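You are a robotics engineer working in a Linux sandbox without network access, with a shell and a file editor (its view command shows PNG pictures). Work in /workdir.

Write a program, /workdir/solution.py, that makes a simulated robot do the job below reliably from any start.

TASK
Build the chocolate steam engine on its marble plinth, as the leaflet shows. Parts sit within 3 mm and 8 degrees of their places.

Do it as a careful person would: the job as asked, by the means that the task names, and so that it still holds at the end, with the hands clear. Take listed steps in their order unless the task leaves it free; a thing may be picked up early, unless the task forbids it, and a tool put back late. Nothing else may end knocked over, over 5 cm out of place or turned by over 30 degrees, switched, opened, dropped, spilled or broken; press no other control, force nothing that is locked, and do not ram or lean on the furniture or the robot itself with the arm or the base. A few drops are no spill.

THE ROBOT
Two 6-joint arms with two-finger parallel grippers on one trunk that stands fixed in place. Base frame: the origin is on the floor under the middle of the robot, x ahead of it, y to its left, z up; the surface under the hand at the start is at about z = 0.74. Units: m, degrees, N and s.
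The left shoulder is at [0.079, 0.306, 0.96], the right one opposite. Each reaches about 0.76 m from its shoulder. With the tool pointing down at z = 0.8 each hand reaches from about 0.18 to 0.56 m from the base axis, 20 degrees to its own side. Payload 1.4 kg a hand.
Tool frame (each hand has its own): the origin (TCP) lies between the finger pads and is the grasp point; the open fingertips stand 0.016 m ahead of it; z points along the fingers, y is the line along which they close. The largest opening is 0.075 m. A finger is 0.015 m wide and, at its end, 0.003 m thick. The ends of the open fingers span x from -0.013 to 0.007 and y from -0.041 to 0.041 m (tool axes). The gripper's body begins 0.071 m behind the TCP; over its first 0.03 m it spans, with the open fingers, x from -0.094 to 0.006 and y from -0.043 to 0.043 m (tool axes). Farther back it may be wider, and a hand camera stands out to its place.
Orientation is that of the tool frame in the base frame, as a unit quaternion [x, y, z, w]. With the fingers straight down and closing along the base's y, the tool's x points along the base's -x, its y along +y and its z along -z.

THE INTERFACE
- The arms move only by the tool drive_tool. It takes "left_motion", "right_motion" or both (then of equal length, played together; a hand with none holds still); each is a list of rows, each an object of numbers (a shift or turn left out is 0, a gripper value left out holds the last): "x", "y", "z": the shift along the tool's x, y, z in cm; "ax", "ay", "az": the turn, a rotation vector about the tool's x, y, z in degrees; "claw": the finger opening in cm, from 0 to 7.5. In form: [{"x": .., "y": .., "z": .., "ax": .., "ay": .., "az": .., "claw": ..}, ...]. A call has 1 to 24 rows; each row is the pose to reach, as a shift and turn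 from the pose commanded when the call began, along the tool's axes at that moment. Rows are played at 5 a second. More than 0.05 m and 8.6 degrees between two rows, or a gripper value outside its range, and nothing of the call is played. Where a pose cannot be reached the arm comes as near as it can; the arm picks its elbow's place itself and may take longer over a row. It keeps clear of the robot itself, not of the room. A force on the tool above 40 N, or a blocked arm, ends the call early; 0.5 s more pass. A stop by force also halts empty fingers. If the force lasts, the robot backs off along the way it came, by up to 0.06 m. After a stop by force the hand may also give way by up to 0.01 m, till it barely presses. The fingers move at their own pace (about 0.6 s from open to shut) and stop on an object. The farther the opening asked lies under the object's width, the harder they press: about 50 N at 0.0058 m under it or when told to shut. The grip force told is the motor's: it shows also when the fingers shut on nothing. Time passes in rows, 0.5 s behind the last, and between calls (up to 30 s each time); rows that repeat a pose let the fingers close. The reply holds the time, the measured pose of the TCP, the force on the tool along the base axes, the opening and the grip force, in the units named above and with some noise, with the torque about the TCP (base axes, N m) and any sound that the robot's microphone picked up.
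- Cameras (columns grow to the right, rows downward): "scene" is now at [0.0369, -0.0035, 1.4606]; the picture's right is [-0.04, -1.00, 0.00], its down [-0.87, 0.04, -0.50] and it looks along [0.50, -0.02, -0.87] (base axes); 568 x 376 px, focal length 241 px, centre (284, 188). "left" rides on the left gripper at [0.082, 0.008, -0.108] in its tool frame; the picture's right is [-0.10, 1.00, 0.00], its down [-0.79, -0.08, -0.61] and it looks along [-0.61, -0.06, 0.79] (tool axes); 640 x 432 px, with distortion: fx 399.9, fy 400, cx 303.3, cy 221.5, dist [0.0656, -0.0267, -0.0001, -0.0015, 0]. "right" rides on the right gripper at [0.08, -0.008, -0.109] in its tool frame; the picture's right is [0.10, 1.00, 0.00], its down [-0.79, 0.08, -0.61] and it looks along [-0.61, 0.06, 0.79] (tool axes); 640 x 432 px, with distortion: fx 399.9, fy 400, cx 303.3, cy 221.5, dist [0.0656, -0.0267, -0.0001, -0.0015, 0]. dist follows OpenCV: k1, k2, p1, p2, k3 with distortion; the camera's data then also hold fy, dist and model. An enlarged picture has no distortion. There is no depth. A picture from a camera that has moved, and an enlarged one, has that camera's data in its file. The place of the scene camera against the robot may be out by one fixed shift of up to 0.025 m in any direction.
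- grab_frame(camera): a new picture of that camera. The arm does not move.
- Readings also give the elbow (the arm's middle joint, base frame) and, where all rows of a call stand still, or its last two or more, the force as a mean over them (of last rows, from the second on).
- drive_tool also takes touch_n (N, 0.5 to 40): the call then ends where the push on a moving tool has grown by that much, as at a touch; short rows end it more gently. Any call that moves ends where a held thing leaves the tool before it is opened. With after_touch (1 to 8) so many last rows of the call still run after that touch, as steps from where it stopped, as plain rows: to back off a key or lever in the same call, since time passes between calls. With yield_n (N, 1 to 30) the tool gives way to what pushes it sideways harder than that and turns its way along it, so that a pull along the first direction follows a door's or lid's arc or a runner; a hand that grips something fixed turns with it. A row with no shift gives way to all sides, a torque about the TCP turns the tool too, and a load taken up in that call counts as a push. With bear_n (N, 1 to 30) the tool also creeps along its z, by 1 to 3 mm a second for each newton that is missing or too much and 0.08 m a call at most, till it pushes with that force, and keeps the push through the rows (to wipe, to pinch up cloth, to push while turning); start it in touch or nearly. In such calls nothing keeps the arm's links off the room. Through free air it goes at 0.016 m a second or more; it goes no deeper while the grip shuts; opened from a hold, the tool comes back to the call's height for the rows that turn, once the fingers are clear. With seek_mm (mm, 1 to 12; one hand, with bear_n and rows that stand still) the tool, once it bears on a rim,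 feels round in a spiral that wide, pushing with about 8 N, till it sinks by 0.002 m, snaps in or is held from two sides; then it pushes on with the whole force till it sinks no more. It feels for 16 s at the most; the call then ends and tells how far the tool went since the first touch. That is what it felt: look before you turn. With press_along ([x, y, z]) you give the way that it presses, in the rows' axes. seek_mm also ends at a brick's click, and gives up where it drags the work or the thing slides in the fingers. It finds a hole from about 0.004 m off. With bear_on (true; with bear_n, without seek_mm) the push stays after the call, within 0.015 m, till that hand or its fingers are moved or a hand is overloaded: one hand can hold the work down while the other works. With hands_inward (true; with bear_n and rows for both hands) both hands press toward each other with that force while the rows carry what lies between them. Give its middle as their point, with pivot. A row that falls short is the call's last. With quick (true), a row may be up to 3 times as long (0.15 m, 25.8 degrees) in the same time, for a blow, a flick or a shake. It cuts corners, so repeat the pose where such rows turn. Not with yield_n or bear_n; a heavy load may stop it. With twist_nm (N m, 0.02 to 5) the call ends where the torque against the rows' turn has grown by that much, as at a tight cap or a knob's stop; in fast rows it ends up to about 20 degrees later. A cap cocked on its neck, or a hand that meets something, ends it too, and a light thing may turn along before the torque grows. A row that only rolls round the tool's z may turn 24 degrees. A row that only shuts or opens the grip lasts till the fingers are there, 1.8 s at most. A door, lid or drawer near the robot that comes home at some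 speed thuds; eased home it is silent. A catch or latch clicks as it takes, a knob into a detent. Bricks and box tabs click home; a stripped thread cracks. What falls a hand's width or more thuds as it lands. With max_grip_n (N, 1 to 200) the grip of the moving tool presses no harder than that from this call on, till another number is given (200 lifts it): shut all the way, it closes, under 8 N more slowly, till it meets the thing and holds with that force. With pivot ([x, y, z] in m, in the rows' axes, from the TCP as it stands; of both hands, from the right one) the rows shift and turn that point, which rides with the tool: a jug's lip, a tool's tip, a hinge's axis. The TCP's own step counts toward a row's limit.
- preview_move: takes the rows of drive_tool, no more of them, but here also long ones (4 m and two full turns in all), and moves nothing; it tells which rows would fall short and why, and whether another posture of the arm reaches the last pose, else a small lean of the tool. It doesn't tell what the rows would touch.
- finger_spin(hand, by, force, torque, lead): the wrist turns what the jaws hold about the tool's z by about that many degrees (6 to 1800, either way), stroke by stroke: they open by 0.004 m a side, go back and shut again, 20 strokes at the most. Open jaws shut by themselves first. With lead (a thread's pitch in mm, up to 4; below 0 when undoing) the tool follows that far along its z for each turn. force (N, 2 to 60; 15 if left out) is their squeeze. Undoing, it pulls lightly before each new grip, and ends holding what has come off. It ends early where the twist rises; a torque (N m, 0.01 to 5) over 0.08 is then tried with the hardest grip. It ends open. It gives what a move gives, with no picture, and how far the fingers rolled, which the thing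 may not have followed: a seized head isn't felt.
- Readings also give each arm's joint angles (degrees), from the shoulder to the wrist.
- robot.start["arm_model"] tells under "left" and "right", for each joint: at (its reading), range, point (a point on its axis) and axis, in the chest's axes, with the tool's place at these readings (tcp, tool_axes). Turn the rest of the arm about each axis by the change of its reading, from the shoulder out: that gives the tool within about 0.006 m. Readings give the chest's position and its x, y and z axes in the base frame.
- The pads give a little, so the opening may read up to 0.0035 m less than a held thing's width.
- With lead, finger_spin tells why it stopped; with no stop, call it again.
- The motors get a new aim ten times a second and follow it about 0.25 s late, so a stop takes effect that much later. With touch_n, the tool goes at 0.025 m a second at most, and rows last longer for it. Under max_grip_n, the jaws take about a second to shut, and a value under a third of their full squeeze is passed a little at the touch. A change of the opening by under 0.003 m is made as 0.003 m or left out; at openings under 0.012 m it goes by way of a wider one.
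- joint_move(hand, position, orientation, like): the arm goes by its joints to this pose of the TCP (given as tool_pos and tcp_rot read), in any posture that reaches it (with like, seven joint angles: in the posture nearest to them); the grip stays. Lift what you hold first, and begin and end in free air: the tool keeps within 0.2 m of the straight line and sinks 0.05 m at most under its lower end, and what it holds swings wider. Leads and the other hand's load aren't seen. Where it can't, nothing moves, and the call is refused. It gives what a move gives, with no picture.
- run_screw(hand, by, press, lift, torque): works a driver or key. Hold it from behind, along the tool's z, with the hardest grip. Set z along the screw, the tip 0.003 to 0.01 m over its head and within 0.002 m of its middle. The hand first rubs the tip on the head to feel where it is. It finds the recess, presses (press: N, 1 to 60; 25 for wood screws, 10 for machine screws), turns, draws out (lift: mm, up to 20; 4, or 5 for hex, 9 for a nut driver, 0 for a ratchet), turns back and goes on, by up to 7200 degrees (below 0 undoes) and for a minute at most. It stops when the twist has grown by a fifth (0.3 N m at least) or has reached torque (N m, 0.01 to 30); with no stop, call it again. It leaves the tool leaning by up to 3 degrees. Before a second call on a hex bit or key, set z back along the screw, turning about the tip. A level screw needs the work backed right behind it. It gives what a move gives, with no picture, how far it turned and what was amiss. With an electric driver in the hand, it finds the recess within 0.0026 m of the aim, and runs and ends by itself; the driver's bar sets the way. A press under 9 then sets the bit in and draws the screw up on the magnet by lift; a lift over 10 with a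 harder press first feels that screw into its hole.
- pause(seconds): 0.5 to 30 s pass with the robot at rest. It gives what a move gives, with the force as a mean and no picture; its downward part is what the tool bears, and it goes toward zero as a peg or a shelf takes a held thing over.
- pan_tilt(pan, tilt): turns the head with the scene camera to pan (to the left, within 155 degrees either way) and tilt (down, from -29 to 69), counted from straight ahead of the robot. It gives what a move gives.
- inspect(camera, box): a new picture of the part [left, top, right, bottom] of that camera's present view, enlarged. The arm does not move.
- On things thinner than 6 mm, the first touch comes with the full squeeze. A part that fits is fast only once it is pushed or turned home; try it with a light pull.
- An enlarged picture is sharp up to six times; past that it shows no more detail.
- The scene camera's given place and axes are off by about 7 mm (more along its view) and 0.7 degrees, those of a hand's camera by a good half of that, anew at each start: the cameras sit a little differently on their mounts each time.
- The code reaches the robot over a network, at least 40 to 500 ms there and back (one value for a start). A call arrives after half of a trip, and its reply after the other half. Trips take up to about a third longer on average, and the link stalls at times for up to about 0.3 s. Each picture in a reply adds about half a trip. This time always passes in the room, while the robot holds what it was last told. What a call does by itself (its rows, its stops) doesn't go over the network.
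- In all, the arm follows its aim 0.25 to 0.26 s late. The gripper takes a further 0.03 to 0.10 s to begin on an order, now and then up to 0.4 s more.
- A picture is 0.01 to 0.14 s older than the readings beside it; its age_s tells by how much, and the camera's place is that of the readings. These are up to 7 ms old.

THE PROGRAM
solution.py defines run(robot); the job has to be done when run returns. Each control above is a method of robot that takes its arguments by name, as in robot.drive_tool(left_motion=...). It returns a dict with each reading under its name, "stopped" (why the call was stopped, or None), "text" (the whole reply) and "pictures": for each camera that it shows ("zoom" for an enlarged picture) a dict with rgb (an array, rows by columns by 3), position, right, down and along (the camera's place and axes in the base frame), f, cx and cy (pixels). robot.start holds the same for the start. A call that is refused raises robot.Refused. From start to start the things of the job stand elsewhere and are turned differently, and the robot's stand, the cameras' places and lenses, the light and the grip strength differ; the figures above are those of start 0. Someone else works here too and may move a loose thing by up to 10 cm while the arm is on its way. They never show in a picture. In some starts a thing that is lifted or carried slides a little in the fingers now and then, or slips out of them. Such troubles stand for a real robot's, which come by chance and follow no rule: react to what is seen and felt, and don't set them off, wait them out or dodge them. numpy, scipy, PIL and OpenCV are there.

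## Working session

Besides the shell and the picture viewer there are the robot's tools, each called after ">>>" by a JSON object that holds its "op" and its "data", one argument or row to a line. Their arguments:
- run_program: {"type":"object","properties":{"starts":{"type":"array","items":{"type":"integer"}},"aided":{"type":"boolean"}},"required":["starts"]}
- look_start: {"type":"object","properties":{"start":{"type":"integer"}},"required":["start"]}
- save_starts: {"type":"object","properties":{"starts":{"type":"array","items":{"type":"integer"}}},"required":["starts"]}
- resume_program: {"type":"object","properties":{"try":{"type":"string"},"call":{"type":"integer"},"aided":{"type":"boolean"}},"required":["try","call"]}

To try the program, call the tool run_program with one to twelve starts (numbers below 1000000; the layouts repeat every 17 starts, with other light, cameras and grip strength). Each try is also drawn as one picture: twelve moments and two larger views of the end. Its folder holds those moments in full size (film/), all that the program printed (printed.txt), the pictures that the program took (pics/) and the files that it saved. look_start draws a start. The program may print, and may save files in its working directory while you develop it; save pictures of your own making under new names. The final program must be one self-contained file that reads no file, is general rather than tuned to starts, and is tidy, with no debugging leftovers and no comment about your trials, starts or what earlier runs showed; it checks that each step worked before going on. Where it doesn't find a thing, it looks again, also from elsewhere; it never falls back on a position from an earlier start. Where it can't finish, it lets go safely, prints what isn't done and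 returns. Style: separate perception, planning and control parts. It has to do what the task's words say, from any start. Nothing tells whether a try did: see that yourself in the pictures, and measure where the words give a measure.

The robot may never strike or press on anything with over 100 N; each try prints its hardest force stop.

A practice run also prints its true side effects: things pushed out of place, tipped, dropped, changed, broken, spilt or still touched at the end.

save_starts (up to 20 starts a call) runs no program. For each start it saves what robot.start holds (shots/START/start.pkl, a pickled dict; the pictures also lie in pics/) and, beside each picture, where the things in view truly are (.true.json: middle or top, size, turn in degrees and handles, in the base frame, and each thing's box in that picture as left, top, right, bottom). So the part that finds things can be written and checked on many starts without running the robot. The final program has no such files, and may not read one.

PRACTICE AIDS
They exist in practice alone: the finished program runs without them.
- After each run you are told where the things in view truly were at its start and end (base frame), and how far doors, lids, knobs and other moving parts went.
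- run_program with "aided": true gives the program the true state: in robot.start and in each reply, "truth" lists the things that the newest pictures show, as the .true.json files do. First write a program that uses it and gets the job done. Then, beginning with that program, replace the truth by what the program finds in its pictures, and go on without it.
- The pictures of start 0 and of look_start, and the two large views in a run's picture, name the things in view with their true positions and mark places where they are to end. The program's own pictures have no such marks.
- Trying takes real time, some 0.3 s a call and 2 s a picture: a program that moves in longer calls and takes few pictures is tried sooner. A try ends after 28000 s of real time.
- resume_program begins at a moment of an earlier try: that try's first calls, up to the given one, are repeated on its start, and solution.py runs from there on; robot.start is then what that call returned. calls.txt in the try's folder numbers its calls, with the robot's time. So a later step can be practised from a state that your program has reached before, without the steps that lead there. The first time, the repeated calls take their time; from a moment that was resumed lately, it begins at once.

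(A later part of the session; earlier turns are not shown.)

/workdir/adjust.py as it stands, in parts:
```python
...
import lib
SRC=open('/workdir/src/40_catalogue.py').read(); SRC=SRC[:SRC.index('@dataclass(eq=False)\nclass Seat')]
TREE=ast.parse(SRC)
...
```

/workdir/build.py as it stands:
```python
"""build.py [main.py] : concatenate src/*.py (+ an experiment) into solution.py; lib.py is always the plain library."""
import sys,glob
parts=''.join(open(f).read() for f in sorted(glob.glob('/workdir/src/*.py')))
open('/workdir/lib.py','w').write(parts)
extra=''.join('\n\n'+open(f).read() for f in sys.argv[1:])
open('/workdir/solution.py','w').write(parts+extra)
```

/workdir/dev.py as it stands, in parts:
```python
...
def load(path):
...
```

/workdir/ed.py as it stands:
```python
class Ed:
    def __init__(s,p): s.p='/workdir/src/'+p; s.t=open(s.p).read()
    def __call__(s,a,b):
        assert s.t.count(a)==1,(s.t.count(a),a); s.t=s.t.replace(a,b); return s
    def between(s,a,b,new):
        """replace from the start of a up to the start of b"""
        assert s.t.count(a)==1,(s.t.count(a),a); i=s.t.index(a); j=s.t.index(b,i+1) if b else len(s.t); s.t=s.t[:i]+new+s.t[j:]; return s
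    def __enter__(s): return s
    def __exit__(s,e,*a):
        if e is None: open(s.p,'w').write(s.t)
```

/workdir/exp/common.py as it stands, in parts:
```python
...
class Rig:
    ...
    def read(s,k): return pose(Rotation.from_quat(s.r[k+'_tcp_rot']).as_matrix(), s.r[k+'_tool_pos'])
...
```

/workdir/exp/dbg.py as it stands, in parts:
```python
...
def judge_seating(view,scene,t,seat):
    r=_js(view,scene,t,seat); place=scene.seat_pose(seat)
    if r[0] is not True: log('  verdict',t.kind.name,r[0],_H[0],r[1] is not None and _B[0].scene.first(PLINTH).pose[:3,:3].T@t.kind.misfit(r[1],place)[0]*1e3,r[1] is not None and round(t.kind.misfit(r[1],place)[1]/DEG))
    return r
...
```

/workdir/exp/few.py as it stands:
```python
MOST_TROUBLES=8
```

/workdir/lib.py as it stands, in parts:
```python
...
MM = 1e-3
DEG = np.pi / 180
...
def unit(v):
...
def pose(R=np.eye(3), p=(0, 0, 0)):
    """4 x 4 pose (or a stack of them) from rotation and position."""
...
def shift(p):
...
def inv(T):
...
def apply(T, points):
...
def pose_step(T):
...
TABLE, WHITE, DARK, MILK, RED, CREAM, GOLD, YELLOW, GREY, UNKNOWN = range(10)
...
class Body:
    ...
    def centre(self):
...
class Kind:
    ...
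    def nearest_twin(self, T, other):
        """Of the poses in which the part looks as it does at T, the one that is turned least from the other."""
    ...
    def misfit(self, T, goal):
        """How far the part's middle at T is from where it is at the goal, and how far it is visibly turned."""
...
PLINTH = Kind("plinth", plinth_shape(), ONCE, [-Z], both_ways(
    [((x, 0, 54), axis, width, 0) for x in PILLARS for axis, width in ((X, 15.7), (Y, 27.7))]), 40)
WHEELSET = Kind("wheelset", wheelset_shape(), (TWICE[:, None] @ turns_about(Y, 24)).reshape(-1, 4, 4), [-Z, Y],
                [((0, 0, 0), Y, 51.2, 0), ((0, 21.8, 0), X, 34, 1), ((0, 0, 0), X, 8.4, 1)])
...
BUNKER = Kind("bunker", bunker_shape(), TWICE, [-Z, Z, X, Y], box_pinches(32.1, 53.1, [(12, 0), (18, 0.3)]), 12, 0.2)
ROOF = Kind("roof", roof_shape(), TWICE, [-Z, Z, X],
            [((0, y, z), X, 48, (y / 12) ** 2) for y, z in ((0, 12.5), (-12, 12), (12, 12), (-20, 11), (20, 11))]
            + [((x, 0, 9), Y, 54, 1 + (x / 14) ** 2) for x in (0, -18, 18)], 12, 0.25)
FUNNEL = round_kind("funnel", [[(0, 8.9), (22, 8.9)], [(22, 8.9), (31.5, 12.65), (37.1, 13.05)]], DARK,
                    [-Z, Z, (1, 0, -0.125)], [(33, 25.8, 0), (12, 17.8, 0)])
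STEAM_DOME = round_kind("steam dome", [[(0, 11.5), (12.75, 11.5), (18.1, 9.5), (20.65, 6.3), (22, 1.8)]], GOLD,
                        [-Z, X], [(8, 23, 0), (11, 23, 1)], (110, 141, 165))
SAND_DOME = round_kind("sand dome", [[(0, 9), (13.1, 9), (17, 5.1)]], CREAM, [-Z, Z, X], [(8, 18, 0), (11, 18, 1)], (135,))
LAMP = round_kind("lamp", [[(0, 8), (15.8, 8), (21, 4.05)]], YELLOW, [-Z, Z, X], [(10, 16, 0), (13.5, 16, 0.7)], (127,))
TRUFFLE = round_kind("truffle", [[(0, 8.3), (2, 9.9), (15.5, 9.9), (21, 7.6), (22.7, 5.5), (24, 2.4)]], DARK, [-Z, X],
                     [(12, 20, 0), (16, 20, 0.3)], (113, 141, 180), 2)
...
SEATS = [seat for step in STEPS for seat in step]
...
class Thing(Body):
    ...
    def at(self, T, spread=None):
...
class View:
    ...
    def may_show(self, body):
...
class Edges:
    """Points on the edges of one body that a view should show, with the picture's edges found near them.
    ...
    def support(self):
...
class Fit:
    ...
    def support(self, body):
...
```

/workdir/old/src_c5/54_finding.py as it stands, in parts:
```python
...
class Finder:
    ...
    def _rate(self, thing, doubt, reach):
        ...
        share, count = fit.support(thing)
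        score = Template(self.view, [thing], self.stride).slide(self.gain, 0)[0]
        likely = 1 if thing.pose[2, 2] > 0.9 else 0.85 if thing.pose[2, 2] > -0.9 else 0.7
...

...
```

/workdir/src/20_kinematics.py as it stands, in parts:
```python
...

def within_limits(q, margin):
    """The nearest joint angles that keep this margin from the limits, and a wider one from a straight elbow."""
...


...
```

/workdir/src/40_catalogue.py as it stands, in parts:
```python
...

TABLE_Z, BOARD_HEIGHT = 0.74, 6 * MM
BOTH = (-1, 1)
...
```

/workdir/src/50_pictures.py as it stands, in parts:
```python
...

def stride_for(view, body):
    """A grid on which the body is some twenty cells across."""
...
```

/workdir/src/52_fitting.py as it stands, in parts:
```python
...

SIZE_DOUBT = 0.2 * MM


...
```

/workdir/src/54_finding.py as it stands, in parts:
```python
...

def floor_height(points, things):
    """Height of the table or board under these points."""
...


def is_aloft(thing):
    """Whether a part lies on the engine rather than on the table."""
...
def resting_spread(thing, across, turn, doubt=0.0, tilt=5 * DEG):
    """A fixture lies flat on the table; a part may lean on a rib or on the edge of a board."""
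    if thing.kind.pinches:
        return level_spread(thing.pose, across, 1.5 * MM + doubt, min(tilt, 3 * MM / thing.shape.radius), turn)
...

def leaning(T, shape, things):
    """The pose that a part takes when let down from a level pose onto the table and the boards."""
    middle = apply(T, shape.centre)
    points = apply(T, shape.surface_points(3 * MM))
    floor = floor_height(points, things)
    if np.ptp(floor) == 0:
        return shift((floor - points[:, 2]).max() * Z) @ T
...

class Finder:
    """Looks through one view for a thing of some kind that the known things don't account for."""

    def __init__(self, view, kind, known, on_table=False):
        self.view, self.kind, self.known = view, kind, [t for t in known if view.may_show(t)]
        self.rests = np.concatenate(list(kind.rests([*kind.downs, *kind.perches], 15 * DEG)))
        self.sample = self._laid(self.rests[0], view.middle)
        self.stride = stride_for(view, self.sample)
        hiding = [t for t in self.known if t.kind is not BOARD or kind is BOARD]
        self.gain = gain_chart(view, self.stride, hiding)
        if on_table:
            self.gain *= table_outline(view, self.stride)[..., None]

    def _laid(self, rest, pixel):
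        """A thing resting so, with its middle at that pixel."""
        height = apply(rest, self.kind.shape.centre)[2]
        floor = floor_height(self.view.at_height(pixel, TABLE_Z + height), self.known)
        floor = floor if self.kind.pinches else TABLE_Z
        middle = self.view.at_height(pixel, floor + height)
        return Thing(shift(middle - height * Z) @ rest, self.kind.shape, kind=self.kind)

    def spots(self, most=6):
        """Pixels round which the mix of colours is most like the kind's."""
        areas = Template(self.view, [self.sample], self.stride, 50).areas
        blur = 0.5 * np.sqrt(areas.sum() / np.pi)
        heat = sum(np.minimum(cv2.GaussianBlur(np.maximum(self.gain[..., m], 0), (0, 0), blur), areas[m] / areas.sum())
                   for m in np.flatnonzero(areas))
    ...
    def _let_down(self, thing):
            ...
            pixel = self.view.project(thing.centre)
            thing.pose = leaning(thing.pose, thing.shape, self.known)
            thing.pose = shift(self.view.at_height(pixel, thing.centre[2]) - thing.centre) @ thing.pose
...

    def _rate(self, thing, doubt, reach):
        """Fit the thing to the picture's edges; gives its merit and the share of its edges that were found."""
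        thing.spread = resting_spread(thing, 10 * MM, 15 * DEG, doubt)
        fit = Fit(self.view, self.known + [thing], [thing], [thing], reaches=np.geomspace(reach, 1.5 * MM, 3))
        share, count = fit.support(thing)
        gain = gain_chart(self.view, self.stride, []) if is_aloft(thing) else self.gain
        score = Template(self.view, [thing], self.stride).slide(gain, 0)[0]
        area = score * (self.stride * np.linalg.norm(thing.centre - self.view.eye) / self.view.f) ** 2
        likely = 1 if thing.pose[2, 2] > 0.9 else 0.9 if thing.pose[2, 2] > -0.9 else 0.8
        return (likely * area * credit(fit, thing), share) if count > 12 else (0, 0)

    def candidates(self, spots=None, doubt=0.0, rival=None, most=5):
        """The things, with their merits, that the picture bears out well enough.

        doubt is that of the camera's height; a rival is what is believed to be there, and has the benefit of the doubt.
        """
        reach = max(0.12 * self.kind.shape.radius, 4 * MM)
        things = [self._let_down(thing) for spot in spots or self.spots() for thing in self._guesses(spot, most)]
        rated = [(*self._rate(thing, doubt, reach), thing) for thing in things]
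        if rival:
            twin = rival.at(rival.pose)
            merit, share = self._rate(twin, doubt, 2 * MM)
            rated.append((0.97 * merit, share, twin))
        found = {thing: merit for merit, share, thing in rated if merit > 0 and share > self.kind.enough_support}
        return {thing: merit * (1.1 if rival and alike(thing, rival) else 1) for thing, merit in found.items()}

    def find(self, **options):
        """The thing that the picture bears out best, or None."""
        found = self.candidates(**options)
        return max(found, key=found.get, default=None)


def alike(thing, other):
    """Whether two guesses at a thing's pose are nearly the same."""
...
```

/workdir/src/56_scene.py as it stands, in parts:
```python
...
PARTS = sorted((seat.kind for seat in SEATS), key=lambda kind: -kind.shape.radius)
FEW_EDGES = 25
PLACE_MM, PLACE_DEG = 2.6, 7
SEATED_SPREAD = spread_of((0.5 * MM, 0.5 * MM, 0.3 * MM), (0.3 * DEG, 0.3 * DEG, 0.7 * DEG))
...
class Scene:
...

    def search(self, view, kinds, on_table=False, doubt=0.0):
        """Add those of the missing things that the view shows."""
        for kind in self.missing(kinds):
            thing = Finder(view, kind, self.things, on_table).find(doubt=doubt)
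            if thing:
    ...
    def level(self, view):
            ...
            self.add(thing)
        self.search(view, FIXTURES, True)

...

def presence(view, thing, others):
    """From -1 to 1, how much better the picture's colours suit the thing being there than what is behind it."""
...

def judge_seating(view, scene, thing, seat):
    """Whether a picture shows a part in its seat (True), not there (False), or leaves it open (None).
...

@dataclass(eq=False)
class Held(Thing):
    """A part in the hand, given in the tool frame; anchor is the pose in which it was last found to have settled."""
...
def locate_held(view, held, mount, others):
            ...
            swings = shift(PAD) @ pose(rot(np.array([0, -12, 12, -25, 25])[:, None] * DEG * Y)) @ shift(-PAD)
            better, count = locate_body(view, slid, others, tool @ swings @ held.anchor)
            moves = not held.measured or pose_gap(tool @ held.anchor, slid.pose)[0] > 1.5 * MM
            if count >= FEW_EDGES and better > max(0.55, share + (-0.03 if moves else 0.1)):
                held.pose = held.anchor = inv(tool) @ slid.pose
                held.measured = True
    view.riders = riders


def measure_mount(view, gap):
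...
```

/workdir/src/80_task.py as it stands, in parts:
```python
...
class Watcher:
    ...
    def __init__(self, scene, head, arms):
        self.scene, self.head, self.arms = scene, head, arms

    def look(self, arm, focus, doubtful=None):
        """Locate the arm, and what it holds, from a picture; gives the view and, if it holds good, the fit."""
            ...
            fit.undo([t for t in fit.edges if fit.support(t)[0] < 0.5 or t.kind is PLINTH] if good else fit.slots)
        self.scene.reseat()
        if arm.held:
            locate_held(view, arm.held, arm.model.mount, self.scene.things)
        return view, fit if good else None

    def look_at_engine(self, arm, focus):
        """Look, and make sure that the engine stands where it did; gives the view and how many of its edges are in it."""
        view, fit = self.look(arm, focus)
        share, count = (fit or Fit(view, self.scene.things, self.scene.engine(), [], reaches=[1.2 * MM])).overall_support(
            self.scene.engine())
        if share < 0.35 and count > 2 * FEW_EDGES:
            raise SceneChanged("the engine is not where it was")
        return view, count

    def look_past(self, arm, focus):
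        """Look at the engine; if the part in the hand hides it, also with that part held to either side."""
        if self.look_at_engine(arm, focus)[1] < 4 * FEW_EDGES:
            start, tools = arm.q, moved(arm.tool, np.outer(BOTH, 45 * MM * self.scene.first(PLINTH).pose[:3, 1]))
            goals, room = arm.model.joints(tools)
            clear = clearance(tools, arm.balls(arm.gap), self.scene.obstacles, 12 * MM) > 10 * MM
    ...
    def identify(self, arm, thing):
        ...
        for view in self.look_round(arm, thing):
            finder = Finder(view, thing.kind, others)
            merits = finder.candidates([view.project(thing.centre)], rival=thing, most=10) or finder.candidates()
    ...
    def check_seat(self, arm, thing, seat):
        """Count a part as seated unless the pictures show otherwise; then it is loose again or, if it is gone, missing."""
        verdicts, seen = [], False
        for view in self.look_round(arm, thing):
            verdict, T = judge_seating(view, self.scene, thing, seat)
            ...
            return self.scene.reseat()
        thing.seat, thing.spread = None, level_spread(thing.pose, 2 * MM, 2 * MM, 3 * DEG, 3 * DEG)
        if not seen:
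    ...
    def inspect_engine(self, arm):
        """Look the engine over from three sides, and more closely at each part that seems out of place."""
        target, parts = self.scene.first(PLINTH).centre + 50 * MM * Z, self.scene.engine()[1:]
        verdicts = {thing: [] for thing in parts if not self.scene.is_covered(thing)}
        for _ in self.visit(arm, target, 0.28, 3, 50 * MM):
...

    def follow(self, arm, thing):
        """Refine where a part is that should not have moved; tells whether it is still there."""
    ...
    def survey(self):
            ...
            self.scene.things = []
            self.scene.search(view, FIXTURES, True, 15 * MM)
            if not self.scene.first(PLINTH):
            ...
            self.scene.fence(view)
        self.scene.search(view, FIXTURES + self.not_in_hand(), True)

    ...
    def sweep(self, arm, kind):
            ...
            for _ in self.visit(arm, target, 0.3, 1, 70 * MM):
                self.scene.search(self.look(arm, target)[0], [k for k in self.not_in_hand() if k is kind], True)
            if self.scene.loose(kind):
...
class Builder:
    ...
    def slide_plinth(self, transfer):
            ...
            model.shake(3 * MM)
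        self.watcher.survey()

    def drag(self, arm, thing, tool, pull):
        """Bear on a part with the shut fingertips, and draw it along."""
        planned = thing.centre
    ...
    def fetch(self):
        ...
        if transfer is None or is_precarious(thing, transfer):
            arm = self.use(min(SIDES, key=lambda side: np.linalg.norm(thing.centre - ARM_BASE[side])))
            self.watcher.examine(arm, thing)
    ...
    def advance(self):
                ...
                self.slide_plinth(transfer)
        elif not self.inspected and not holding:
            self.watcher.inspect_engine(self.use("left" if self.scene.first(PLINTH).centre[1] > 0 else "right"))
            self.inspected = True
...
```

```bash
cd /workdir && cat S.sh; python3 - <<'EOF'
import pickle
rows=sum([pickle.load(open(f'tmp/p{i}.pkl','rb')) for i in (1,2)],[])
print([(r[0][4:],r[1],r[2],round(r[5],2),r[6]) for r in rows if r[3]=='truffle' and r[4] and r[6]>=25 and r[5]<.55])
EOF
```

```text
#!/bin/bash
# S.sh OUT RUN n n ... : contact sheet
o=$1; shift; cd /workdir; rm -f tmp/a.png tmp/$o.png
python3 -c "import sys; sys.argv=['x']+'$*'.split(); exec(open('show.py').read())" && [ $o != a ] && mv tmp/a.png tmp/$o.png
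[('start7', 180, 11, 0.51, 75), ('start7', 183, 11, 0.21, 70), ('start7', 186, 11, 0.25, 68), ('start7', 189, 11, 0.23, 71), ('start7', 192, 11, 0.18, 69), ('start7', 195, 11, 0.36, 68), ('start7', 198, 11, 0.24, 69), ('start7', 201, 11, 0.19, 70), ('start7', 204, 11, 0.25, 68), ('start7', 207, 11, 0.21, 70), ('start7', 210, 11, 0.2, 68), ('start7', 213, 11, 0.26, 68), ('start39', 159, 12, 0.47, 85), ('start8', 177, 11, 0.37, 70), ('start8', 177, 12, 0.29, 63), ('start14', 171, 11, 0.54, 68)]
```

```bash
cd /workdir && ./S.sh b 024_start7 @truffle:70 183 192 204 213; cat show.py | head -30
```

```text
"""show.py RUNDIR n1 n2 ... [RUNDIR n ...] [crop|@kind[:half]] [raw] : contact sheet of look overlays"""
import sys; sys.path.insert(0,'/workdir')
from rec import *
ims=[];names=[]; crop='crop' in sys.argv; at=None; half=150
for a in sys.argv[1:]:
    if a in('crop','raw'): continue
    if a[0]=='@': at,*h=a[1:].split(':'); half=int(h[0]) if h else 150; continue
    if '_' in a: R=records(a); continue
    r=R[int(a)]; im=picture(r); v,T,held=view_of(r)
    if 'raw' in sys.argv: im=overlay(v,[])
    if at:
        P=[v.project(t.centre) for t in T+([v.placed_riders()[-1]] if held else []) if (t.kind if hasattr(t,'kind') else held.kind).name.startswith(at) and v.local(t.centre)[2]>0]
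        c=min(P,key=lambda p:np.linalg.norm(p-(600,400))) if P else np.array([600,400]); c=np.clip(c.astype(int),half,v.size-half); im=im[c[1]-half:c[1]+half,c[0]-half:c[0]+half]
    ims.append(im[150:650,280:940] if crop else im); names.append(a)
sheet(ims,names,*((4,340) if at else ()))
```

View /workdir/tmp/b.png

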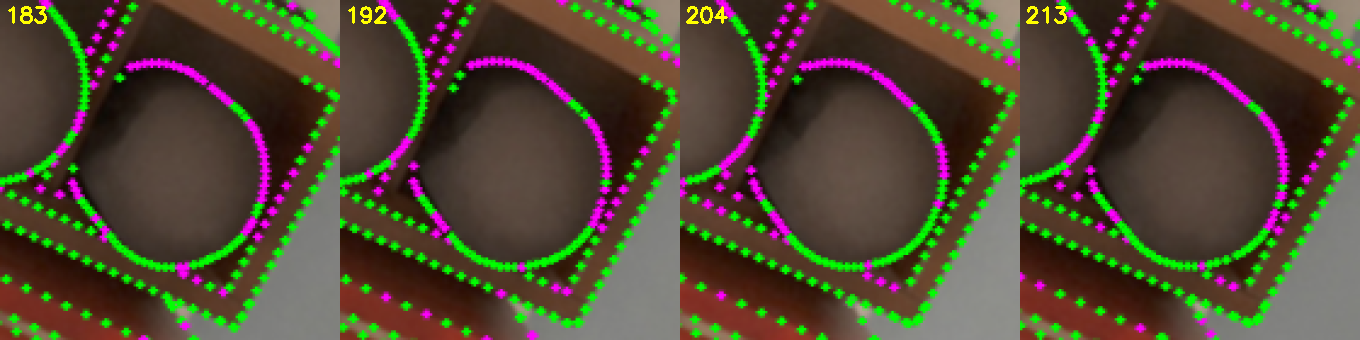

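```bash
cd /workdir && grep -n -B12 -A8 "SEATED True lamp" runs/024_start39/log.txt | cut -c1-150; grep -h "verdict" runs/024_start*/log.txt | awk '{print $3,$4,$5}' | sed 's/(.*//' | sort | uniq -c | sort -rn | head -20
```

```text
297-[ 517] look93 d=0.7mm 0.6deg sup 0.96  held 0.79/72 [0.1 0.1 0. 0.4 -0.2 0.1]
298-[ 518] line miss [0.7 -0.6 1.8] 0.2 F=[0. -0. 0.]
299-[ 519] settle True n=1 to [-0. 0.2 -0.5] 0.2
300-[ 522] look94 d=0.8mm 0.0deg sup 0.96  held 0.74/66 [-0.7 0.6 1. 0. -1.2 -0.]
301-[ 523] line miss [-0.3 -0.2 0.3] 0.3 F=[0. 0. 0.]
302-[ 524] line miss [-0.8 0.5 -2.6] 0.3 F=[1. -0. 2.]
303-[ 525] PRESS -2.5 went [-0. 0.5 -2.4] F=[0. -0. 2.]
304-[ 526] PRESS 0.1 went [0.7 -1.1 2.6] F=[-1. 0. 0.]
305-[ 529] look95 d=0.2mm 0.1deg sup 0.96  held 0.77/56 [-0.2 0.4 -0.1 0.4 -0.3 0.1]
306-[ 529] LOWERED True [1. 1.4 2.9] 0.2
307-[ 532] line miss [-2. 0.6 -2.9] 0.1 F=[-1. 0. -0.]
308-[ 535] look96 d=1.5mm 0.2deg sup 0.96  
309:[ 535] SEATED True lamp [1.2 1.3 -0.] 0.6
310-[ 535] PLAN funnel (418,-386,743) 1^ yaw-0 -> r cost 1.6/0 w26 seat8 (505,28,888) 30v yaw-166 from (416,-385,772) 30v yaw150 0s
311-[ 536] travel l q=[38 -30 90 80 0 0] miss [1.7 2.2 1.6] 0.2
312-[ 537] travel r q=[-13 15 131 8 -9 19] miss [0.6 0.8 -0.1] 0.3
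313-[ 540] look97 d=1.6mm 0.8deg sup 0.96  
314-[ 540] identified funnel [-4. 8.2 4.3] 1.2 views 1
315-[ 541] line miss [0.4 -0.1 0.7] 0.3 F=[-0. 0. 0.]
316-[ 544] look98 d=0.2mm 0.1deg sup 0.99  
317-[ 545] line miss [0.3 0.6 0.3] 0.2 F=[-1. 0. 1.]
     31 verdict truffle None
     14 verdict lamp None
     10 truffle False 
      7 truffle None 
      2 verdict steam dome
      2 lamp None 
      1 verdict truffle False
```

```bash
cd /workdir && cat > tmp/e.py <<'EOF'
exec(open('/workdir/ed.py').read())
with Ed('56_scene.py') as R:
    R.between('''def judge_seating(''','''@dataclass(eq=False)
class Held''','''def seems_absent(view, thing, others, share):
    """Whether neither the colours nor the edges, of which that share was found, bear a thing out."""
    return share + presence(view, thing, others) < 0.7


def judge_seating(view, scene, thing, seat):
    """How surely a picture shows a part in its seat (up to 1) or not there (below 0), and its pose if it shows that."""
    place, others = thing.kind.nearest_twin(scene.seat_pose(seat), thing.pose), scene.without(thing)
    home = thing.at(place, level_spread(place, 1.2 * MM, 0.3 * MM, 0.7 * DEG, 1.5 * DEG))
    share, count = locate_body(view, home, others, [place], 0)
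    if count < FEW_EDGES:
        return 0.0, None
    if share < 0.85:
        astray = thing.at(place, level_spread(place, 3 * MM, 4 * MM, 6 * DEG, 6 * DEG))
        better = locate_body(view, astray, others, [moved(place, height * MM * Z) for height in (0, 4, 9)])[0]
        if better > max(share + 0.15, 0.6):
            home, share = astray, better
    if seems_absent(view, home, others, share):
        return -0.5, None
    if share < 0.55:
        return 0.0, None
    offset, angle = thing.kind.misfit(home.pose, place)
    aside = np.linalg.norm(offset[:2]) / max(PLACE_MM, seat.play + 1)
    if np.hypot(aside, max(offset[2], 0) / PLACE_MM) > MM or angle > PLACE_DEG * DEG:
        return -0.5, home.pose
    return (1.0 if share > 0.85 and count > 2 * FEW_EDGES else 0.5), home.pose


''')
with Ed('80_task.py') as R:
    R('''        self.scene, self.head, self.arms = scene, head, arms
''','''        self.scene, self.head, self.arms = scene, head, arms
        self.doubts = {}
''')
    R('''        self.scene.reseat()
        if arm.held:
            locate_held(view, arm.held, arm.model.mount, self.scene.things)
        return view, fit if good else None
''','''        self.scene.reseat()
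        if arm.held:
            locate_held(view, arm.held, arm.model.mount, self.scene.things)
        if good:
            self._watch_seats(view, fit)
        return view, fit if good else None

    def _watch_seats(self, view, fit):
        """Count for each seated part how many pictures in a row have failed to show it where they should."""
        for thing in [t for t in fit.edges if t.seat and not self.scene.is_covered(t)]:
            share, count = fit.support(thing)
            if count > 2 * FEW_EDGES:
                amiss = share < 0.5 and seems_absent(view, thing, self.scene.without(thing), share)
                self.doubts[thing] = self.doubts.get(thing, 0) + 1 if amiss else 0

    def suspect(self):
        """A seated part that the latest pictures have cast doubt on, if there is one."""
        return next((t for t in self.scene.things if t.seat and self.doubts.get(t, 0) > 1), None)
''')
    R.between('''        verdicts, seen = [], False
        for view in self.look_round(arm, thing):''','''        thing.seat, thing.spread = None''','''        sureness, seen, self.doubts[thing] = 0.0, False, 0
        for view in self.look_round(arm, thing):
            verdict, T = judge_seating(view, self.scene, thing, seat)
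            sureness += verdict
            if T is not None:
                thing.pose, seen = T, True
            if abs(sureness) >= 1:
                break
        if sureness >= 0:
            thing.seat, thing.spread = seat, SEATED_SPREAD
            return self.scene.reseat()
''')
    R('''"""Look the engine over from three sides, and more closely at each part that seems out of place."""''',
      '''"""Look the engine over from three sides, and more closely at each part that they don't show in place."""''')
    R.between('''        verdicts = {thing: [] for thing in parts''','''    def follow(''','''        sureness = {thing: 0.0 for thing in parts if not self.scene.is_covered(thing)}
        for _ in self.visit(arm, target, 0.28, 3, 50 * MM):
            view, _ = self.look_at_engine(arm, target)
            for thing in sureness:
                sureness[thing] += judge_seating(view, self.scene, thing, thing.seat)[0]
        for thing in [t for t in sureness if sureness[t] < 1]:
            self.check_seat(arm, thing, thing.seat)

''')
    R('''        elif not self.inspected and not holding:''','''        elif not holding and (thing := self.watcher.suspect()):
            self.watcher.check_seat(self.use(nearer_side(thing.centre)), thing, thing.seat)
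        elif not self.inspected and not holding:''')
    R('''self.use("left" if self.scene.first(PLINTH).centre[1] > 0 else "right")''','''self.use(nearer_side(self.scene.first(PLINTH).centre))''')
    R('''self.use(min(SIDES, key=lambda side: np.linalg.norm(thing.centre - ARM_BASE[side])))''','''self.use(nearer_side(thing.centre))''')
with Ed('20_kinematics.py') as R:
    R('''def within_limits(''','''def nearer_side(point):
    return min(SIDES, key=lambda side: np.linalg.norm(point - ARM_BASE[side]))


def within_limits(''')
s=open('exp/dbg.py').read()
s=s.replace("if r[0] is not True: log","if r[0]<1: log")
open('exp/dbg.py','w').write(s)
EOF
python3 -c "exec(open('tmp/e.py').read())" && python3 build.py exp/dbg.py exp/few.py && cat > tmp/t.py <<'EOF'
from rec import *
R=records('024_start39')
for n in (96,103,104,105,106,107,108,109,110,111,112,113,114):
    r=R[n]; v,T,held=view_of(r); sc=Scene(); sc.things=T
    t=[t for t in T if t.kind is LAMP][0]
    if not v.may_show(t): continue
    place=t.kind.nearest_twin(sc.seat_pose(SEATS[7]),t.pose)
    home=t.at(place,level_spread(place,1.2*MM,.3*MM,.7*DEG,1.5*DEG)); s=locate_body(v,home,sc.without(t),[place],0)
    print(n,s,round(presence(v,home,sc.without(t)),2),judge_seating(v,sc,t,SEATS[7])[0])
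EOF
python3 -c "exec(open('tmp/t.py').read())"; ./S.sh b 024_start39 @lamp:110 95 96 106 112
```

```text
96 (0.6593062904427217, 72) 0.91 0.5
103 (0.21631805191733114, 71) -0.46 -0.5
104 (0.1712578130699097, 42) -0.32 -0.5
105 (0.0, 0) 0.0 0.0
106 (0.0, 0) 0.0 0.0
107 (0.0, 0) 0.0 0.0
108 (0.0, 0) 0.0 0.0
109 (0.0, 0) 0.0 0.0
110 (0.0, 0) 0.0 0.0
111 (0.0, 0) 0.0 0.0
112 (0.0, 0) 0.0 0.0
```

View /workdir/tmp/b.png

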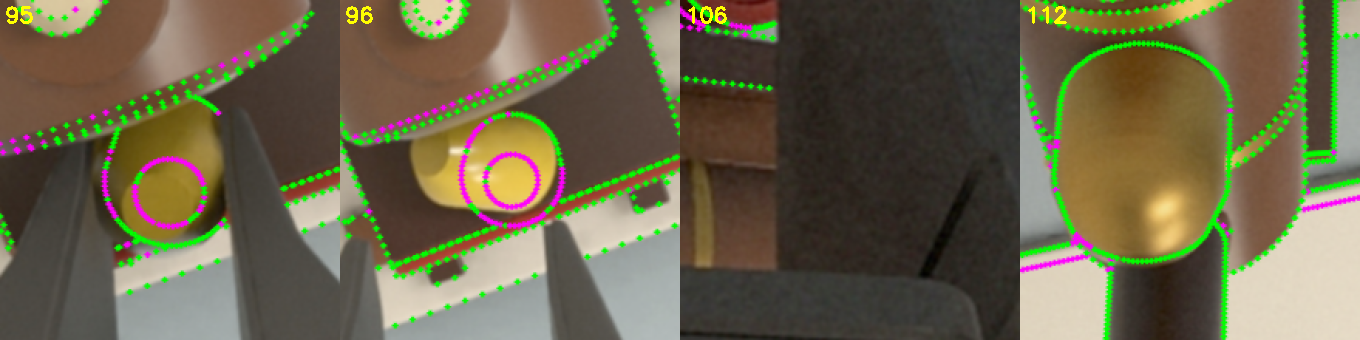

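```bash
cd /workdir && cat > tmp/e.py <<'EOF'
exec(open('/workdir/ed.py').read())
with Ed('56_scene.py') as R:
    R("return (1.0 if share > 0.85 and count > 2 * FEW_EDGES else 0.5), home.pose",
      "return min((share - 0.5) / 0.35, count / (2 * FEW_EDGES), 1), home.pose")
    R('''    def search(self, view, kinds, on_table=False, doubt=0.0):''','''    def search(self, view, kinds, aloft=False, doubt=0.0):''')
    R("Finder(view, kind, self.things, on_table).find(doubt=doubt)","Finder(view, kind, self.things, not aloft, aloft).find(doubt=doubt)")
    R("self.search(view, FIXTURES, True)","self.search(view, FIXTURES)")
    R('''            better, count = locate_body(view, slid, others, tool @ swings @ held.anchor)
''','''            better, count = locate_body(view, slid, others, tool @ swings @ held.anchor)
            for slip in (10 * MM, 20 * MM, 30 * MM):
                if max(share, better) < 0.6:
                    far = held.at(tool @ moved(held.anchor, -slip * unit(tool[2, :3] * (1, 0, 1))), 4 * slid.spread)
                    result = locate_body(view, far, others, tool @ swings @ inv(tool) @ far.pose)
                    if result[0] > 0.7 and result[1] >= 2 * FEW_EDGES:
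                        (better, count), slid = result, far
''')
with Ed('50_pictures.py') as R:
    R('''def stride_for(''','''def surprise_chart(view, stride, bodies):
    """Like the gain, but cells behind these bodies speak for a material as far as they don't show what they should."""
    like, template = view.chart(stride), Template(view, bodies, stride)
    expected = np.full(like.shape[:2], UNKNOWN)
    expected[template.low[1]:template.high[1], template.low[0]:template.high[0]] = template.material
    surprise = np.maximum(2 * like - 1, 0) * (1 - np.take_along_axis(like, expected[..., None], -1))
    return np.where(expected[..., None] == UNKNOWN, 2 * like - 1, surprise) * ~view.covered(view.placed_riders(), stride)[..., None]


def stride_for(''')
with Ed('54_finding.py') as R:
    R.between('def floor_height(','def is_aloft','''DECKS = {BOARD: TABLE_Z + 6 * MM, PLINTH: TABLE_Z + 20 * MM, FOOTPLATE: TABLE_Z + 70 * MM}


def floor_height(points, decks):
    """Height of the table, or of the highest of these flat things, under these points."""
    floor = np.full(points.shape[:-1], TABLE_Z)
    for deck in decks:
        over = np.all(np.abs(apply(inv(deck.pose), points)[..., :2]) < deck.shape.high[:2], -1)
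        floor = np.maximum(floor, DECKS[deck.kind] * (over & (points[..., 2] > DECKS[deck.kind] - 12 * MM)))
    return floor


''')
    R('''def leaning(T, shape, things):
    """The pose that a part takes when let down from a level pose onto the table and the boards."""''','''def leaning(T, shape, decks):
    """The pose that a part takes when let down from a level pose onto the table and these flat things."""''')
    R("floor = floor_height(points, things)\n    if","floor = floor_height(points, decks)\n    if")
    R.between('class Finder:','    def spots','''class Finder:
    """Looks through one view for a thing of some kind that the known things don't account for.

    on_table keeps the search within the table's outline; aloft extends it to what may lie on the engine.
    """

    def __init__(self, view, kind, known, on_table=False, aloft=False):
        self.view, self.kind, self.known = view, kind, [t for t in known if view.may_show(t)]
        self.decks = [t for t in known if t.kind is BOARD or (aloft and t.kind in DECKS and (t.seat or t.kind is PLINTH))]
        self.rests = np.concatenate(list(kind.rests([*kind.downs, *kind.perches], 15 * DEG)))
        self.sample = self._laid(self.rests[0], view.middle)
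        self.stride = stride_for(view, self.sample)
        hiding = [t for t in self.known if t.kind is not BOARD or kind is BOARD]
        self.gain = (surprise_chart if aloft and hiding else gain_chart)(view, self.stride, hiding)
        if on_table:
            self.gain *= table_outline(view, self.stride)[..., None]

    def _laid(self, rest, pixel):
        """A thing resting so, with its middle at that pixel."""
        height = apply(rest, self.kind.shape.centre)[2]
        floors = [DECKS[deck.kind] for deck in self.decks if self.kind.pinches
                  and floor_height(self.view.at_height(pixel, DECKS[deck.kind] + height), [deck]) > TABLE_Z]
        middle = self.view.at_height(pixel, max(floors, default=TABLE_Z) + height)
        return Thing(shift(middle - height * Z) @ rest, self.kind.shape, kind=self.kind)

''')
    R("leaning(thing.pose, thing.shape, self.known)","leaning(thing.pose, thing.shape, self.decks)")
    R('''        gain = gain_chart(self.view, self.stride, []) if is_aloft(thing) else self.gain
        score = Template(self.view, [thing], self.stride).slide(gain, 0)[0]''','''        score = Template(self.view, [thing], self.stride).slide(self.gain, 0)[0]''')
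    R('''    """A fixture lies flat on the table; a part may lean on a rib or on the edge of a board."""
''','''    """A fixture lies flat on the table; a part may lean on a rib or on the edge of a board, and more so on the engine."""
    if is_aloft(thing):
        return level_spread(thing.pose, across, 3 * MM, 2 * tilt, turn)
''')
with Ed('40_catalogue.py') as R:
    R("TABLE_Z, BOARD_HEIGHT = 0.74, 6 * MM","TABLE_Z = 0.74")
with Ed('80_task.py') as R:
    R("finder = Finder(view, thing.kind, others)","finder = Finder(view, thing.kind, others, aloft=is_aloft(thing))")
    R("self.scene.search(view, FIXTURES, True, 15 * MM)","self.scene.search(view, FIXTURES, doubt=15 * MM)")
    R("self.scene.search(view, FIXTURES + self.not_in_hand(), True)","self.scene.search(view, FIXTURES + self.not_in_hand())")
    R("[k for k in self.not_in_hand() if k is kind], True)","[k for k in self.not_in_hand() if k is kind])")
    R('''"""Look the engine over from three sides, and more closely at each part that they don't show in place."""''',
      '''"""Look the engine over from three sides for missing parts, and closely at each that doesn't show in its place."""''')
    R('''            view, _ = self.look_at_engine(arm, target)
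            for thing in sureness:''','''            view, _ = self.look_at_engine(arm, target)
            self.scene.search(view, PARTS, aloft=True)
            for thing in sureness:''')
    R('''            self.watcher.survey()
            self.active = arm
''','''            self.watcher.survey()
            self.active = arm
            self.inspected = self.inspected and not self.scene.missing(self.watcher.not_in_hand())
''')
EOF
python3 -c "exec(open('tmp/e.py').read())" && grep -n "BOARD_HEIGHT\|floor_height" src/*.py exp/dbg.py sim.py | cut -c1-140; python3 build.py exp/dbg.py exp/few.py && cat > tmp/t.py <<'EOF'
from rec import *
R=records('024_start39')
ims=[];names=[]
for n in sorted(R):
    r=R[n]
    if n<96 or 'mount' not in r: continue
    v,T,held=view_of(r); sc=Scene(); sc.things=T
    t=[t for t in T if t.kind is LAMP][0]
    if not v.holds(v.project(t.centre),30) or v.local(t.centre)[2]<0 or Edges(v,t,[x for x in T if v.may_show(x)],2*MM).support()[1]<40: continue
    t0=time.time(); f=Finder(v,LAMP,sc.without(t),False,True).find()
    P=inv(sc.first(FOOTPLATE).pose)
    print(n,f and (apply(P,f.centre)*1e3,(P@f.pose)[:3,2]),round(time.time()-t0,1))
    if len(ims)>14: break
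    ims.append(0)
EOF
python3 -c "exec(open('tmp/t.py').read())"
```

```text
src/54_finding.py:10:def floor_height(points, decks):
src/54_finding.py:42:    floor = floor_height(points, decks)
src/54_finding.py:87:                  and floor_height(self.view.at_height(pixel, DECKS[deck.kind] + height), [deck]) > TABLE_Z]
src/60_grasping.py:249:        self.sunk = max((floor_height(corners, self.boards) - corners[:, 2]).max(), 0) * Z
src/60_grasping.py:275:        places[..., 2] = floor_height(places, boards)
src/60_grasping.py:280:            flat = (floor_height(outline, boards) == places[..., 2:]).all(-1) & (outline[..., 0].min(-1) > 0.23)
96 (array([-85.86,   6.33,  17.02]), array([ 0.23,  0.71, -0.67])) 0.8
101 (array([-86.14,   6.64,  20.23]), array([0.06, 0.99, 0.09])) 1.5
102 (array([-86.3 ,   4.93,  20.84]), array([0.04, 0.99, 0.16])) 1.6
103 (array([-86.42,  15.27,  16.91]), array([0.47, 0.88, 0.07])) 1.1
104 (array([-86.25,  16.39,  16.84]), array([0.43, 0.9 , 0.08])) 1.1
138 (array([-86.22,  15.79,  16.95]), array([0.39, 0.92, 0.01])) 4.1
139 (array([-85.66,  16.01,  16.69]), array([0.31, 0.93, 0.19])) 5.6
140 None 0.1
141 (array([-85.47,  16.98,  16.33]), array([0.3 , 0.93, 0.21])) 5.6
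157 None 0.7
```

```bash
cd /workdir && python3 - <<'EOF'
exec(open('/workdir/ed.py').read())
with Ed('60_grasping.py') as R:
    R("places = np.stack([x, y, 0 * x], -1)","places = np.stack([x, y, 0 * x + TABLE_Z], -1)")
EOF
python3 build.py exp/dbg.py exp/few.py; grep -h -B6 "TROUBLE.*stopped" runs/024_start*/log.txt | grep -i "held" | head -8; grep -l "TROUBLE.*stopped" runs/024_start*/log.txt
cat > tmp/t.py <<'EOF'
from rec import *
for d in STARTS:
    R=records(d); N=[n for n in R if 'mount' in R[n] and not R[n]['held']]
    c=0
    for n in N[::-1][:3]+N[20:-3:9]:
        v,T,held=view_of(R[n]); P=[t for t in T if t.kind is PLINTH][0]
        if not v.holds(v.project(P.centre),-100) or v.local(P.centre)[2]<0: continue
        c+=1
        for k in (LAMP,TRUFFLE,FUNNEL,SAND_DOME,STEAM_DOME,WHEELSET,BUNKER,ROOF):
            F=Finder(v,k,T,False,True); f=F.find()
            if f: print(d,n,k.name,apply(inv(P.pose),f.centre)*1e3,f.pose[2,2].round(2),'presence',round(presence(v,f,T),2),'borne',round(borne_out(v,f,T),2),flush=True)
    print(d,'views',c)
EOF
(timeout 550 python3 -c "STARTS=['024_start7','024_start2'];exec(open('tmp/t.py').read())" &
timeout 550 python3 -c "STARTS=['024_start8','024_start14'];exec(open('tmp/t.py').read())"; wait) 2>&1 | tail -40
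```

```text
[ 634] look108 d=0.2mm 0.1deg sup 0.88  held 0.89/165 [-0.2 0.1 0.1 -0.1 -0.2 0.1]
[ 638] look109 d=1.4mm 0.2deg sup 0.90  held 0.41/223 [0. -0. 0. 0. 0. 0.]
[ 644] look110 d=0.5mm 0.1deg sup 0.90  held 0.42/223 [0. -0. 0. 0. 0. 0.]
[ 650] look111 d=0.7mm 0.1deg sup 0.91  held 0.56/226 [-3.5 -0.7 1.2 3.7 8.9 3.6]
[ 655] look112 d=0.8mm 0.1deg sup 0.90  held 0.49/204 [0. 0. 0. 0. 0. 0.]
runs/024_start4/log.txt
024_start8 177 truffle [91.62  7.35 78.54] -0.42 presence 0.17 borne 0.45
024_start8 177 funnel [ 81.41 -10.02  79.34] 0.11 presence 0.34 borne 0.7
024_start7 223 truffle [26.88 18.18 29.69] -0.42 presence 0.69 borne 0.7
024_start7 223 bunker [-84.73 -18.83  82.14] -1.0 presence -0.04 borne 0.7
024_start8 176 wheelset [36.35 -1.39 84.11] 1.0 presence 0.61 borne 0.67
024_start7 51 roof [15.28 -2.75 26.84] 0.99 presence 0.0 borne 0.7
024_start7 178 truffle [13.12  1.76 82.14] -0.71 presence 0.2 borne 0.7
024_start7 178 funnel [73.41 -8.   80.62] 0.15 presence 0.6 borne 0.7
024_start7 178 wheelset [37.49  3.77 85.81] 1.0 presence 0.55 borne 0.4
024_start7 188 truffle [112.69  10.87  32.15] -0.1 presence -0.51 borne 0.45
024_start7 188 funnel [ 67.17 -17.33  81.32] 0.16 presence 0.4 borne 0.7
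024_start7 198 funnel [80.33 -8.51 84.42] 1.0 presence 0.5 borne 0.33
024_start8 views 3
024_start14 56 truffle [-61.39  16.7   79.01] -0.4 presence -0.02 borne 0.7
024_start14 56 funnel [-54.35  18.05  79.93] 0.11 presence -0.46 borne 0.7
024_start7 198 wheelset [37.6   2.99 85.79] 1.0 presence 0.53 borne 0.38
024_start14 56 steam dome [-46.23 -87.3   11.26] 1.0 presence 0.69 borne 0.91
024_start14 78 lamp [-140.05  267.79    6.51] -0.55 presence 0.73 borne 0.7
024_start7 209 truffle [ 85.96 -20.99  81.56] 1.0 presence 0.29 borne 0.7
024_start7 209 funnel [ 74.62 -10.34  83.65] 0.34 presence 0.3 borne 0.47
024_start7 209 wheelset [29.34 -1.55 84.61] 1.0 presence 0.02 borne 0.4
024_start14 78 wheelset [-106.5   291.35   22.01] -0.04 presence -0.39 borne 0.7
024_start7 views 8
024_start2 162 funnel [26.72 17.29 88.51] 1.0 presence -0.53 borne 0.44
024_start2 161 wheelset [ 145.91 -344.14   20.63] -0.01 presence -0.27 borne 0.7
024_start14 views 6
024_start2 160 funnel [70.23  3.58 81.95] 0.22 presence 0.07 borne 0.7
024_start2 150 truffle [  1.85 -20.47  77.6 ] -0.15 presence -0.06 borne 0.34
024_start2 150 bunker [  22.74 -358.11   21.15] -0.05 presence 0.45 borne 0.7
024_start2 views 5
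```

```bash
cd /workdir && cat > tmp/e.py <<'EOF'
exec(open('/workdir/ed.py').read())
s=open('src/56_scene.py').read(); i=s.index('def presence('); j=s.index('def seems_absent'); fn=s[i:j]
open('src/56_scene.py','w').write((s[:i]+s[j:]).replace("FEW_EDGES = 25\n",""))
with Ed('52_fitting.py') as R:
    R("SIZE_DOUBT = 0.2 * MM\n","SIZE_DOUBT, FEW_EDGES = 0.2 * MM, 25\n")
with Ed('54_finding.py') as R:
    R("class Finder:",fn+"class Finder:")
    R("self.view, self.kind, self.known = view, kind, [t for t in known if view.may_show(t)]","self.view, self.kind, self.aloft, self.known = view, kind, aloft, [t for t in known if view.may_show(t)]")
    R.between('    def _rate(','    def find(','''    def _rate(self, thing, doubt, reach):
        """Fit the thing to the picture's edges; gives its merit, and the share and number of its edges found."""
        thing.spread = resting_spread(thing, 10 * MM, 15 * DEG, doubt)
        fit = Fit(self.view, self.known + [thing], [thing], [thing], reaches=np.geomspace(reach, 1.5 * MM, 3))
        score = Template(self.view, [thing], self.stride).slide(self.gain, 0)[0]
        area = score * (self.stride * np.linalg.norm(thing.centre - self.view.eye) / self.view.f) ** 2
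        likely = 1 if thing.pose[2, 2] > 0.9 else 0.9 if thing.pose[2, 2] > -0.9 else 0.8
        return likely * area * credit(fit, thing), *fit.support(thing)

    def _convincing(self, thing, share, count):
        """Whether a find is more than a shadow; among the engine's parts it takes more to be sure of that."""
        if self.aloft:
            return count > 2 * FEW_EDGES and share > 0.7 and presence(self.view, thing, self.known) > 0.6
        return count > 12 and share > self.kind.enough_support

    def candidates(self, spots=None, doubt=0.0, rival=None, most=5):
        """The things, with their merits, that the picture bears out well enough.

        doubt is that of the camera's height; a rival is what is believed to be there, and has the benefit of the doubt.
        """
        found, reach = {}, max(0.12 * self.kind.shape.radius, 4 * MM)
        for thing in (self._let_down(guess) for spot in spots or self.spots() for guess in self._guesses(spot, most)):
            merit, share, count = self._rate(thing, doubt, reach)
            if merit > 0 and self._convincing(thing, share, count):
                found[thing] = merit * (1.1 if rival and alike(thing, rival) else 1)
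        if rival:
            twin = rival.at(rival.pose)
            merit, share, count = self._rate(twin, doubt, 2 * MM)
            if merit > 0 and count > 12 and share > self.kind.enough_support:
                found[twin] = merit * (1.07 if alike(twin, rival) else 0.97)
        return found

''')
EOF
python3 -c "exec(open('tmp/e.py').read())"; python3 build.py exp/dbg.py exp/few.py
(timeout 550 python3 -c "STARTS=['024_start7','024_start2'];exec(open('tmp/t.py').read())" &
timeout 550 python3 -c "STARTS=['024_start8','024_start14'];exec(open('tmp/t.py').read())"; wait) 2>&1 | tail -40
cat > tmp/u.py <<'EOF'
from rec import *
R=records('024_start39')
for n in (96,101,102,103,104,138,139,141):
    v,T,held=view_of(R[n]); sc=Scene(); sc.things=T
    t=[t for t in T if t.kind is LAMP][0]
    f=Finder(v,LAMP,sc.without(t),False,True).find(); P=inv(sc.first(FOOTPLATE).pose)
    print(n,f and (apply(P,f.centre)*1e3,(P@f.pose)[:3,2]))
R=records('024_start4')
for n in (108,109,110,111,112):
    r=R[n]; v,T,h=view_of(r,True); v.camera.pose=r['camera']; T=things_of(r['things'])
    held=Held(h.pose,h.shape,kind=h.kind,anchor=h.pose,measured=True); t0=time.time()
    locate_held(v,held,r['mount'],T); tool=v.camera.pose@inv(r['mount']); v.riders=v.riders[:-1]
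    b=held.at(tool@held.pose); print(n,h.kind.name,pose_step(held.pose@inv(h.pose))*U,Edges(v,b,[t for t in T if v.may_show(t)]+[b],1.2*MM).support(),round(time.time()-t0,1))
EOF
python3 -c "exec(open('tmp/u.py').read())"
```

```text
024_start8 views 3
024_start14 56 steam dome [-41.82 -84.8   11.36] -0.98 presence 0.68 borne 0.86
024_start14 views 6
024_start7 views 8
024_start2 views 5
96 (array([-85.86,   6.33,  17.02]), array([ 0.23,  0.71, -0.67]))
101 None
102 (array([-86.3 ,   4.93,  20.84]), array([0.04, 0.99, 0.16]))
103 None
104 None
138 (array([-86.22,  15.79,  16.95]), array([0.39, 0.92, 0.01]))
139 (array([-85.66,  16.01,  16.69]), array([0.31, 0.93, 0.19]))
141 (array([-85.47,  16.98,  16.33]), array([0.3 , 0.93, 0.21]))
108 cab [-0.12  0.1   0.   -0.08 -0.11  0.08] (0.9018050931448955, 165) 0.0
109 cab [-3.27 -0.17 34.03  0.38 -0.26 -0.11] (0.9393964709427375, 186) 1.0
110 cab [-3.62 -0.22 31.95  0.49 -0.72 -0.  ] (0.947856369769601, 187) 1.0
111 cab [-3.72 -0.22 31.24  0.52 -0.6  -0.03] (0.9494249272093414, 188) 0.6
112 cab [ 3.74 -1.57 27.5   0.34 -0.   -3.9 ] (0.9634582423894821, 199) 0.6
```

```bash
cd /workdir && cat dry.sh; grep -n "judge_seating\|check_seat\|inspect_engine\|Watcher" sim.py | cut -c1-170; echo "MOST_TROUBLES = 12" > exp/few.py; python3 build.py exp/dbg.py exp/few.py; timeout 560 ./dry.sh "[4,1]" "[7,15]" 2>&1 | tail -20
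```

```text
#!/bin/bash
# dry.sh "[starts a]" "[starts b]" only
cd /workdir
for k in 1 2; do timeout 560 python3 -c "import sys; sys.path.insert(0,'/workdir')
from sim import *
for s in ${!k}: dry(s,${3:-None})" > tmp/o$k 2>&1 & done; wait; cat tmp/o1 tmp/o2
4 whee:r15(7s) whee:l16(7s) whee:l11 foot:l15>l11 boil:l4 bunk:r12(7s)>l2 cab:r8>l4 lamp:r11 funn:l5 stea:l6 sand:l6 truf:r11>l7 truf:l6 roof:l6 38s
1 whee:l0 whee:l0 whee:l0 foot:l1 boil:l11(6s)>r0 bunk:r2 cab:l4 lamp:l9(12s) funn:r5 stea:r8 sand:r3 truf:l3 truf:l3 roof:l1 25s
7 whee:l0 whee:l3 whee:l5 foot:l6 boil:l20(15s)>r1 bunk:r11 cab:l16(7s)>l2 lamp:r1 funn:r1 stea:r5 sand:l2 truf:r15(9s) truf:FAIL[0/0,6/1373] roof:l15(7s) 51s
15 whee:l0 whee:l4 whee:r0 foot:l3 boil:r11(9s) bunk:r1 cab:r0 lamp:r6>l1 funn:r1 stea:r14>l5 truf:r3 truf:r13 roof:r2 19s
```

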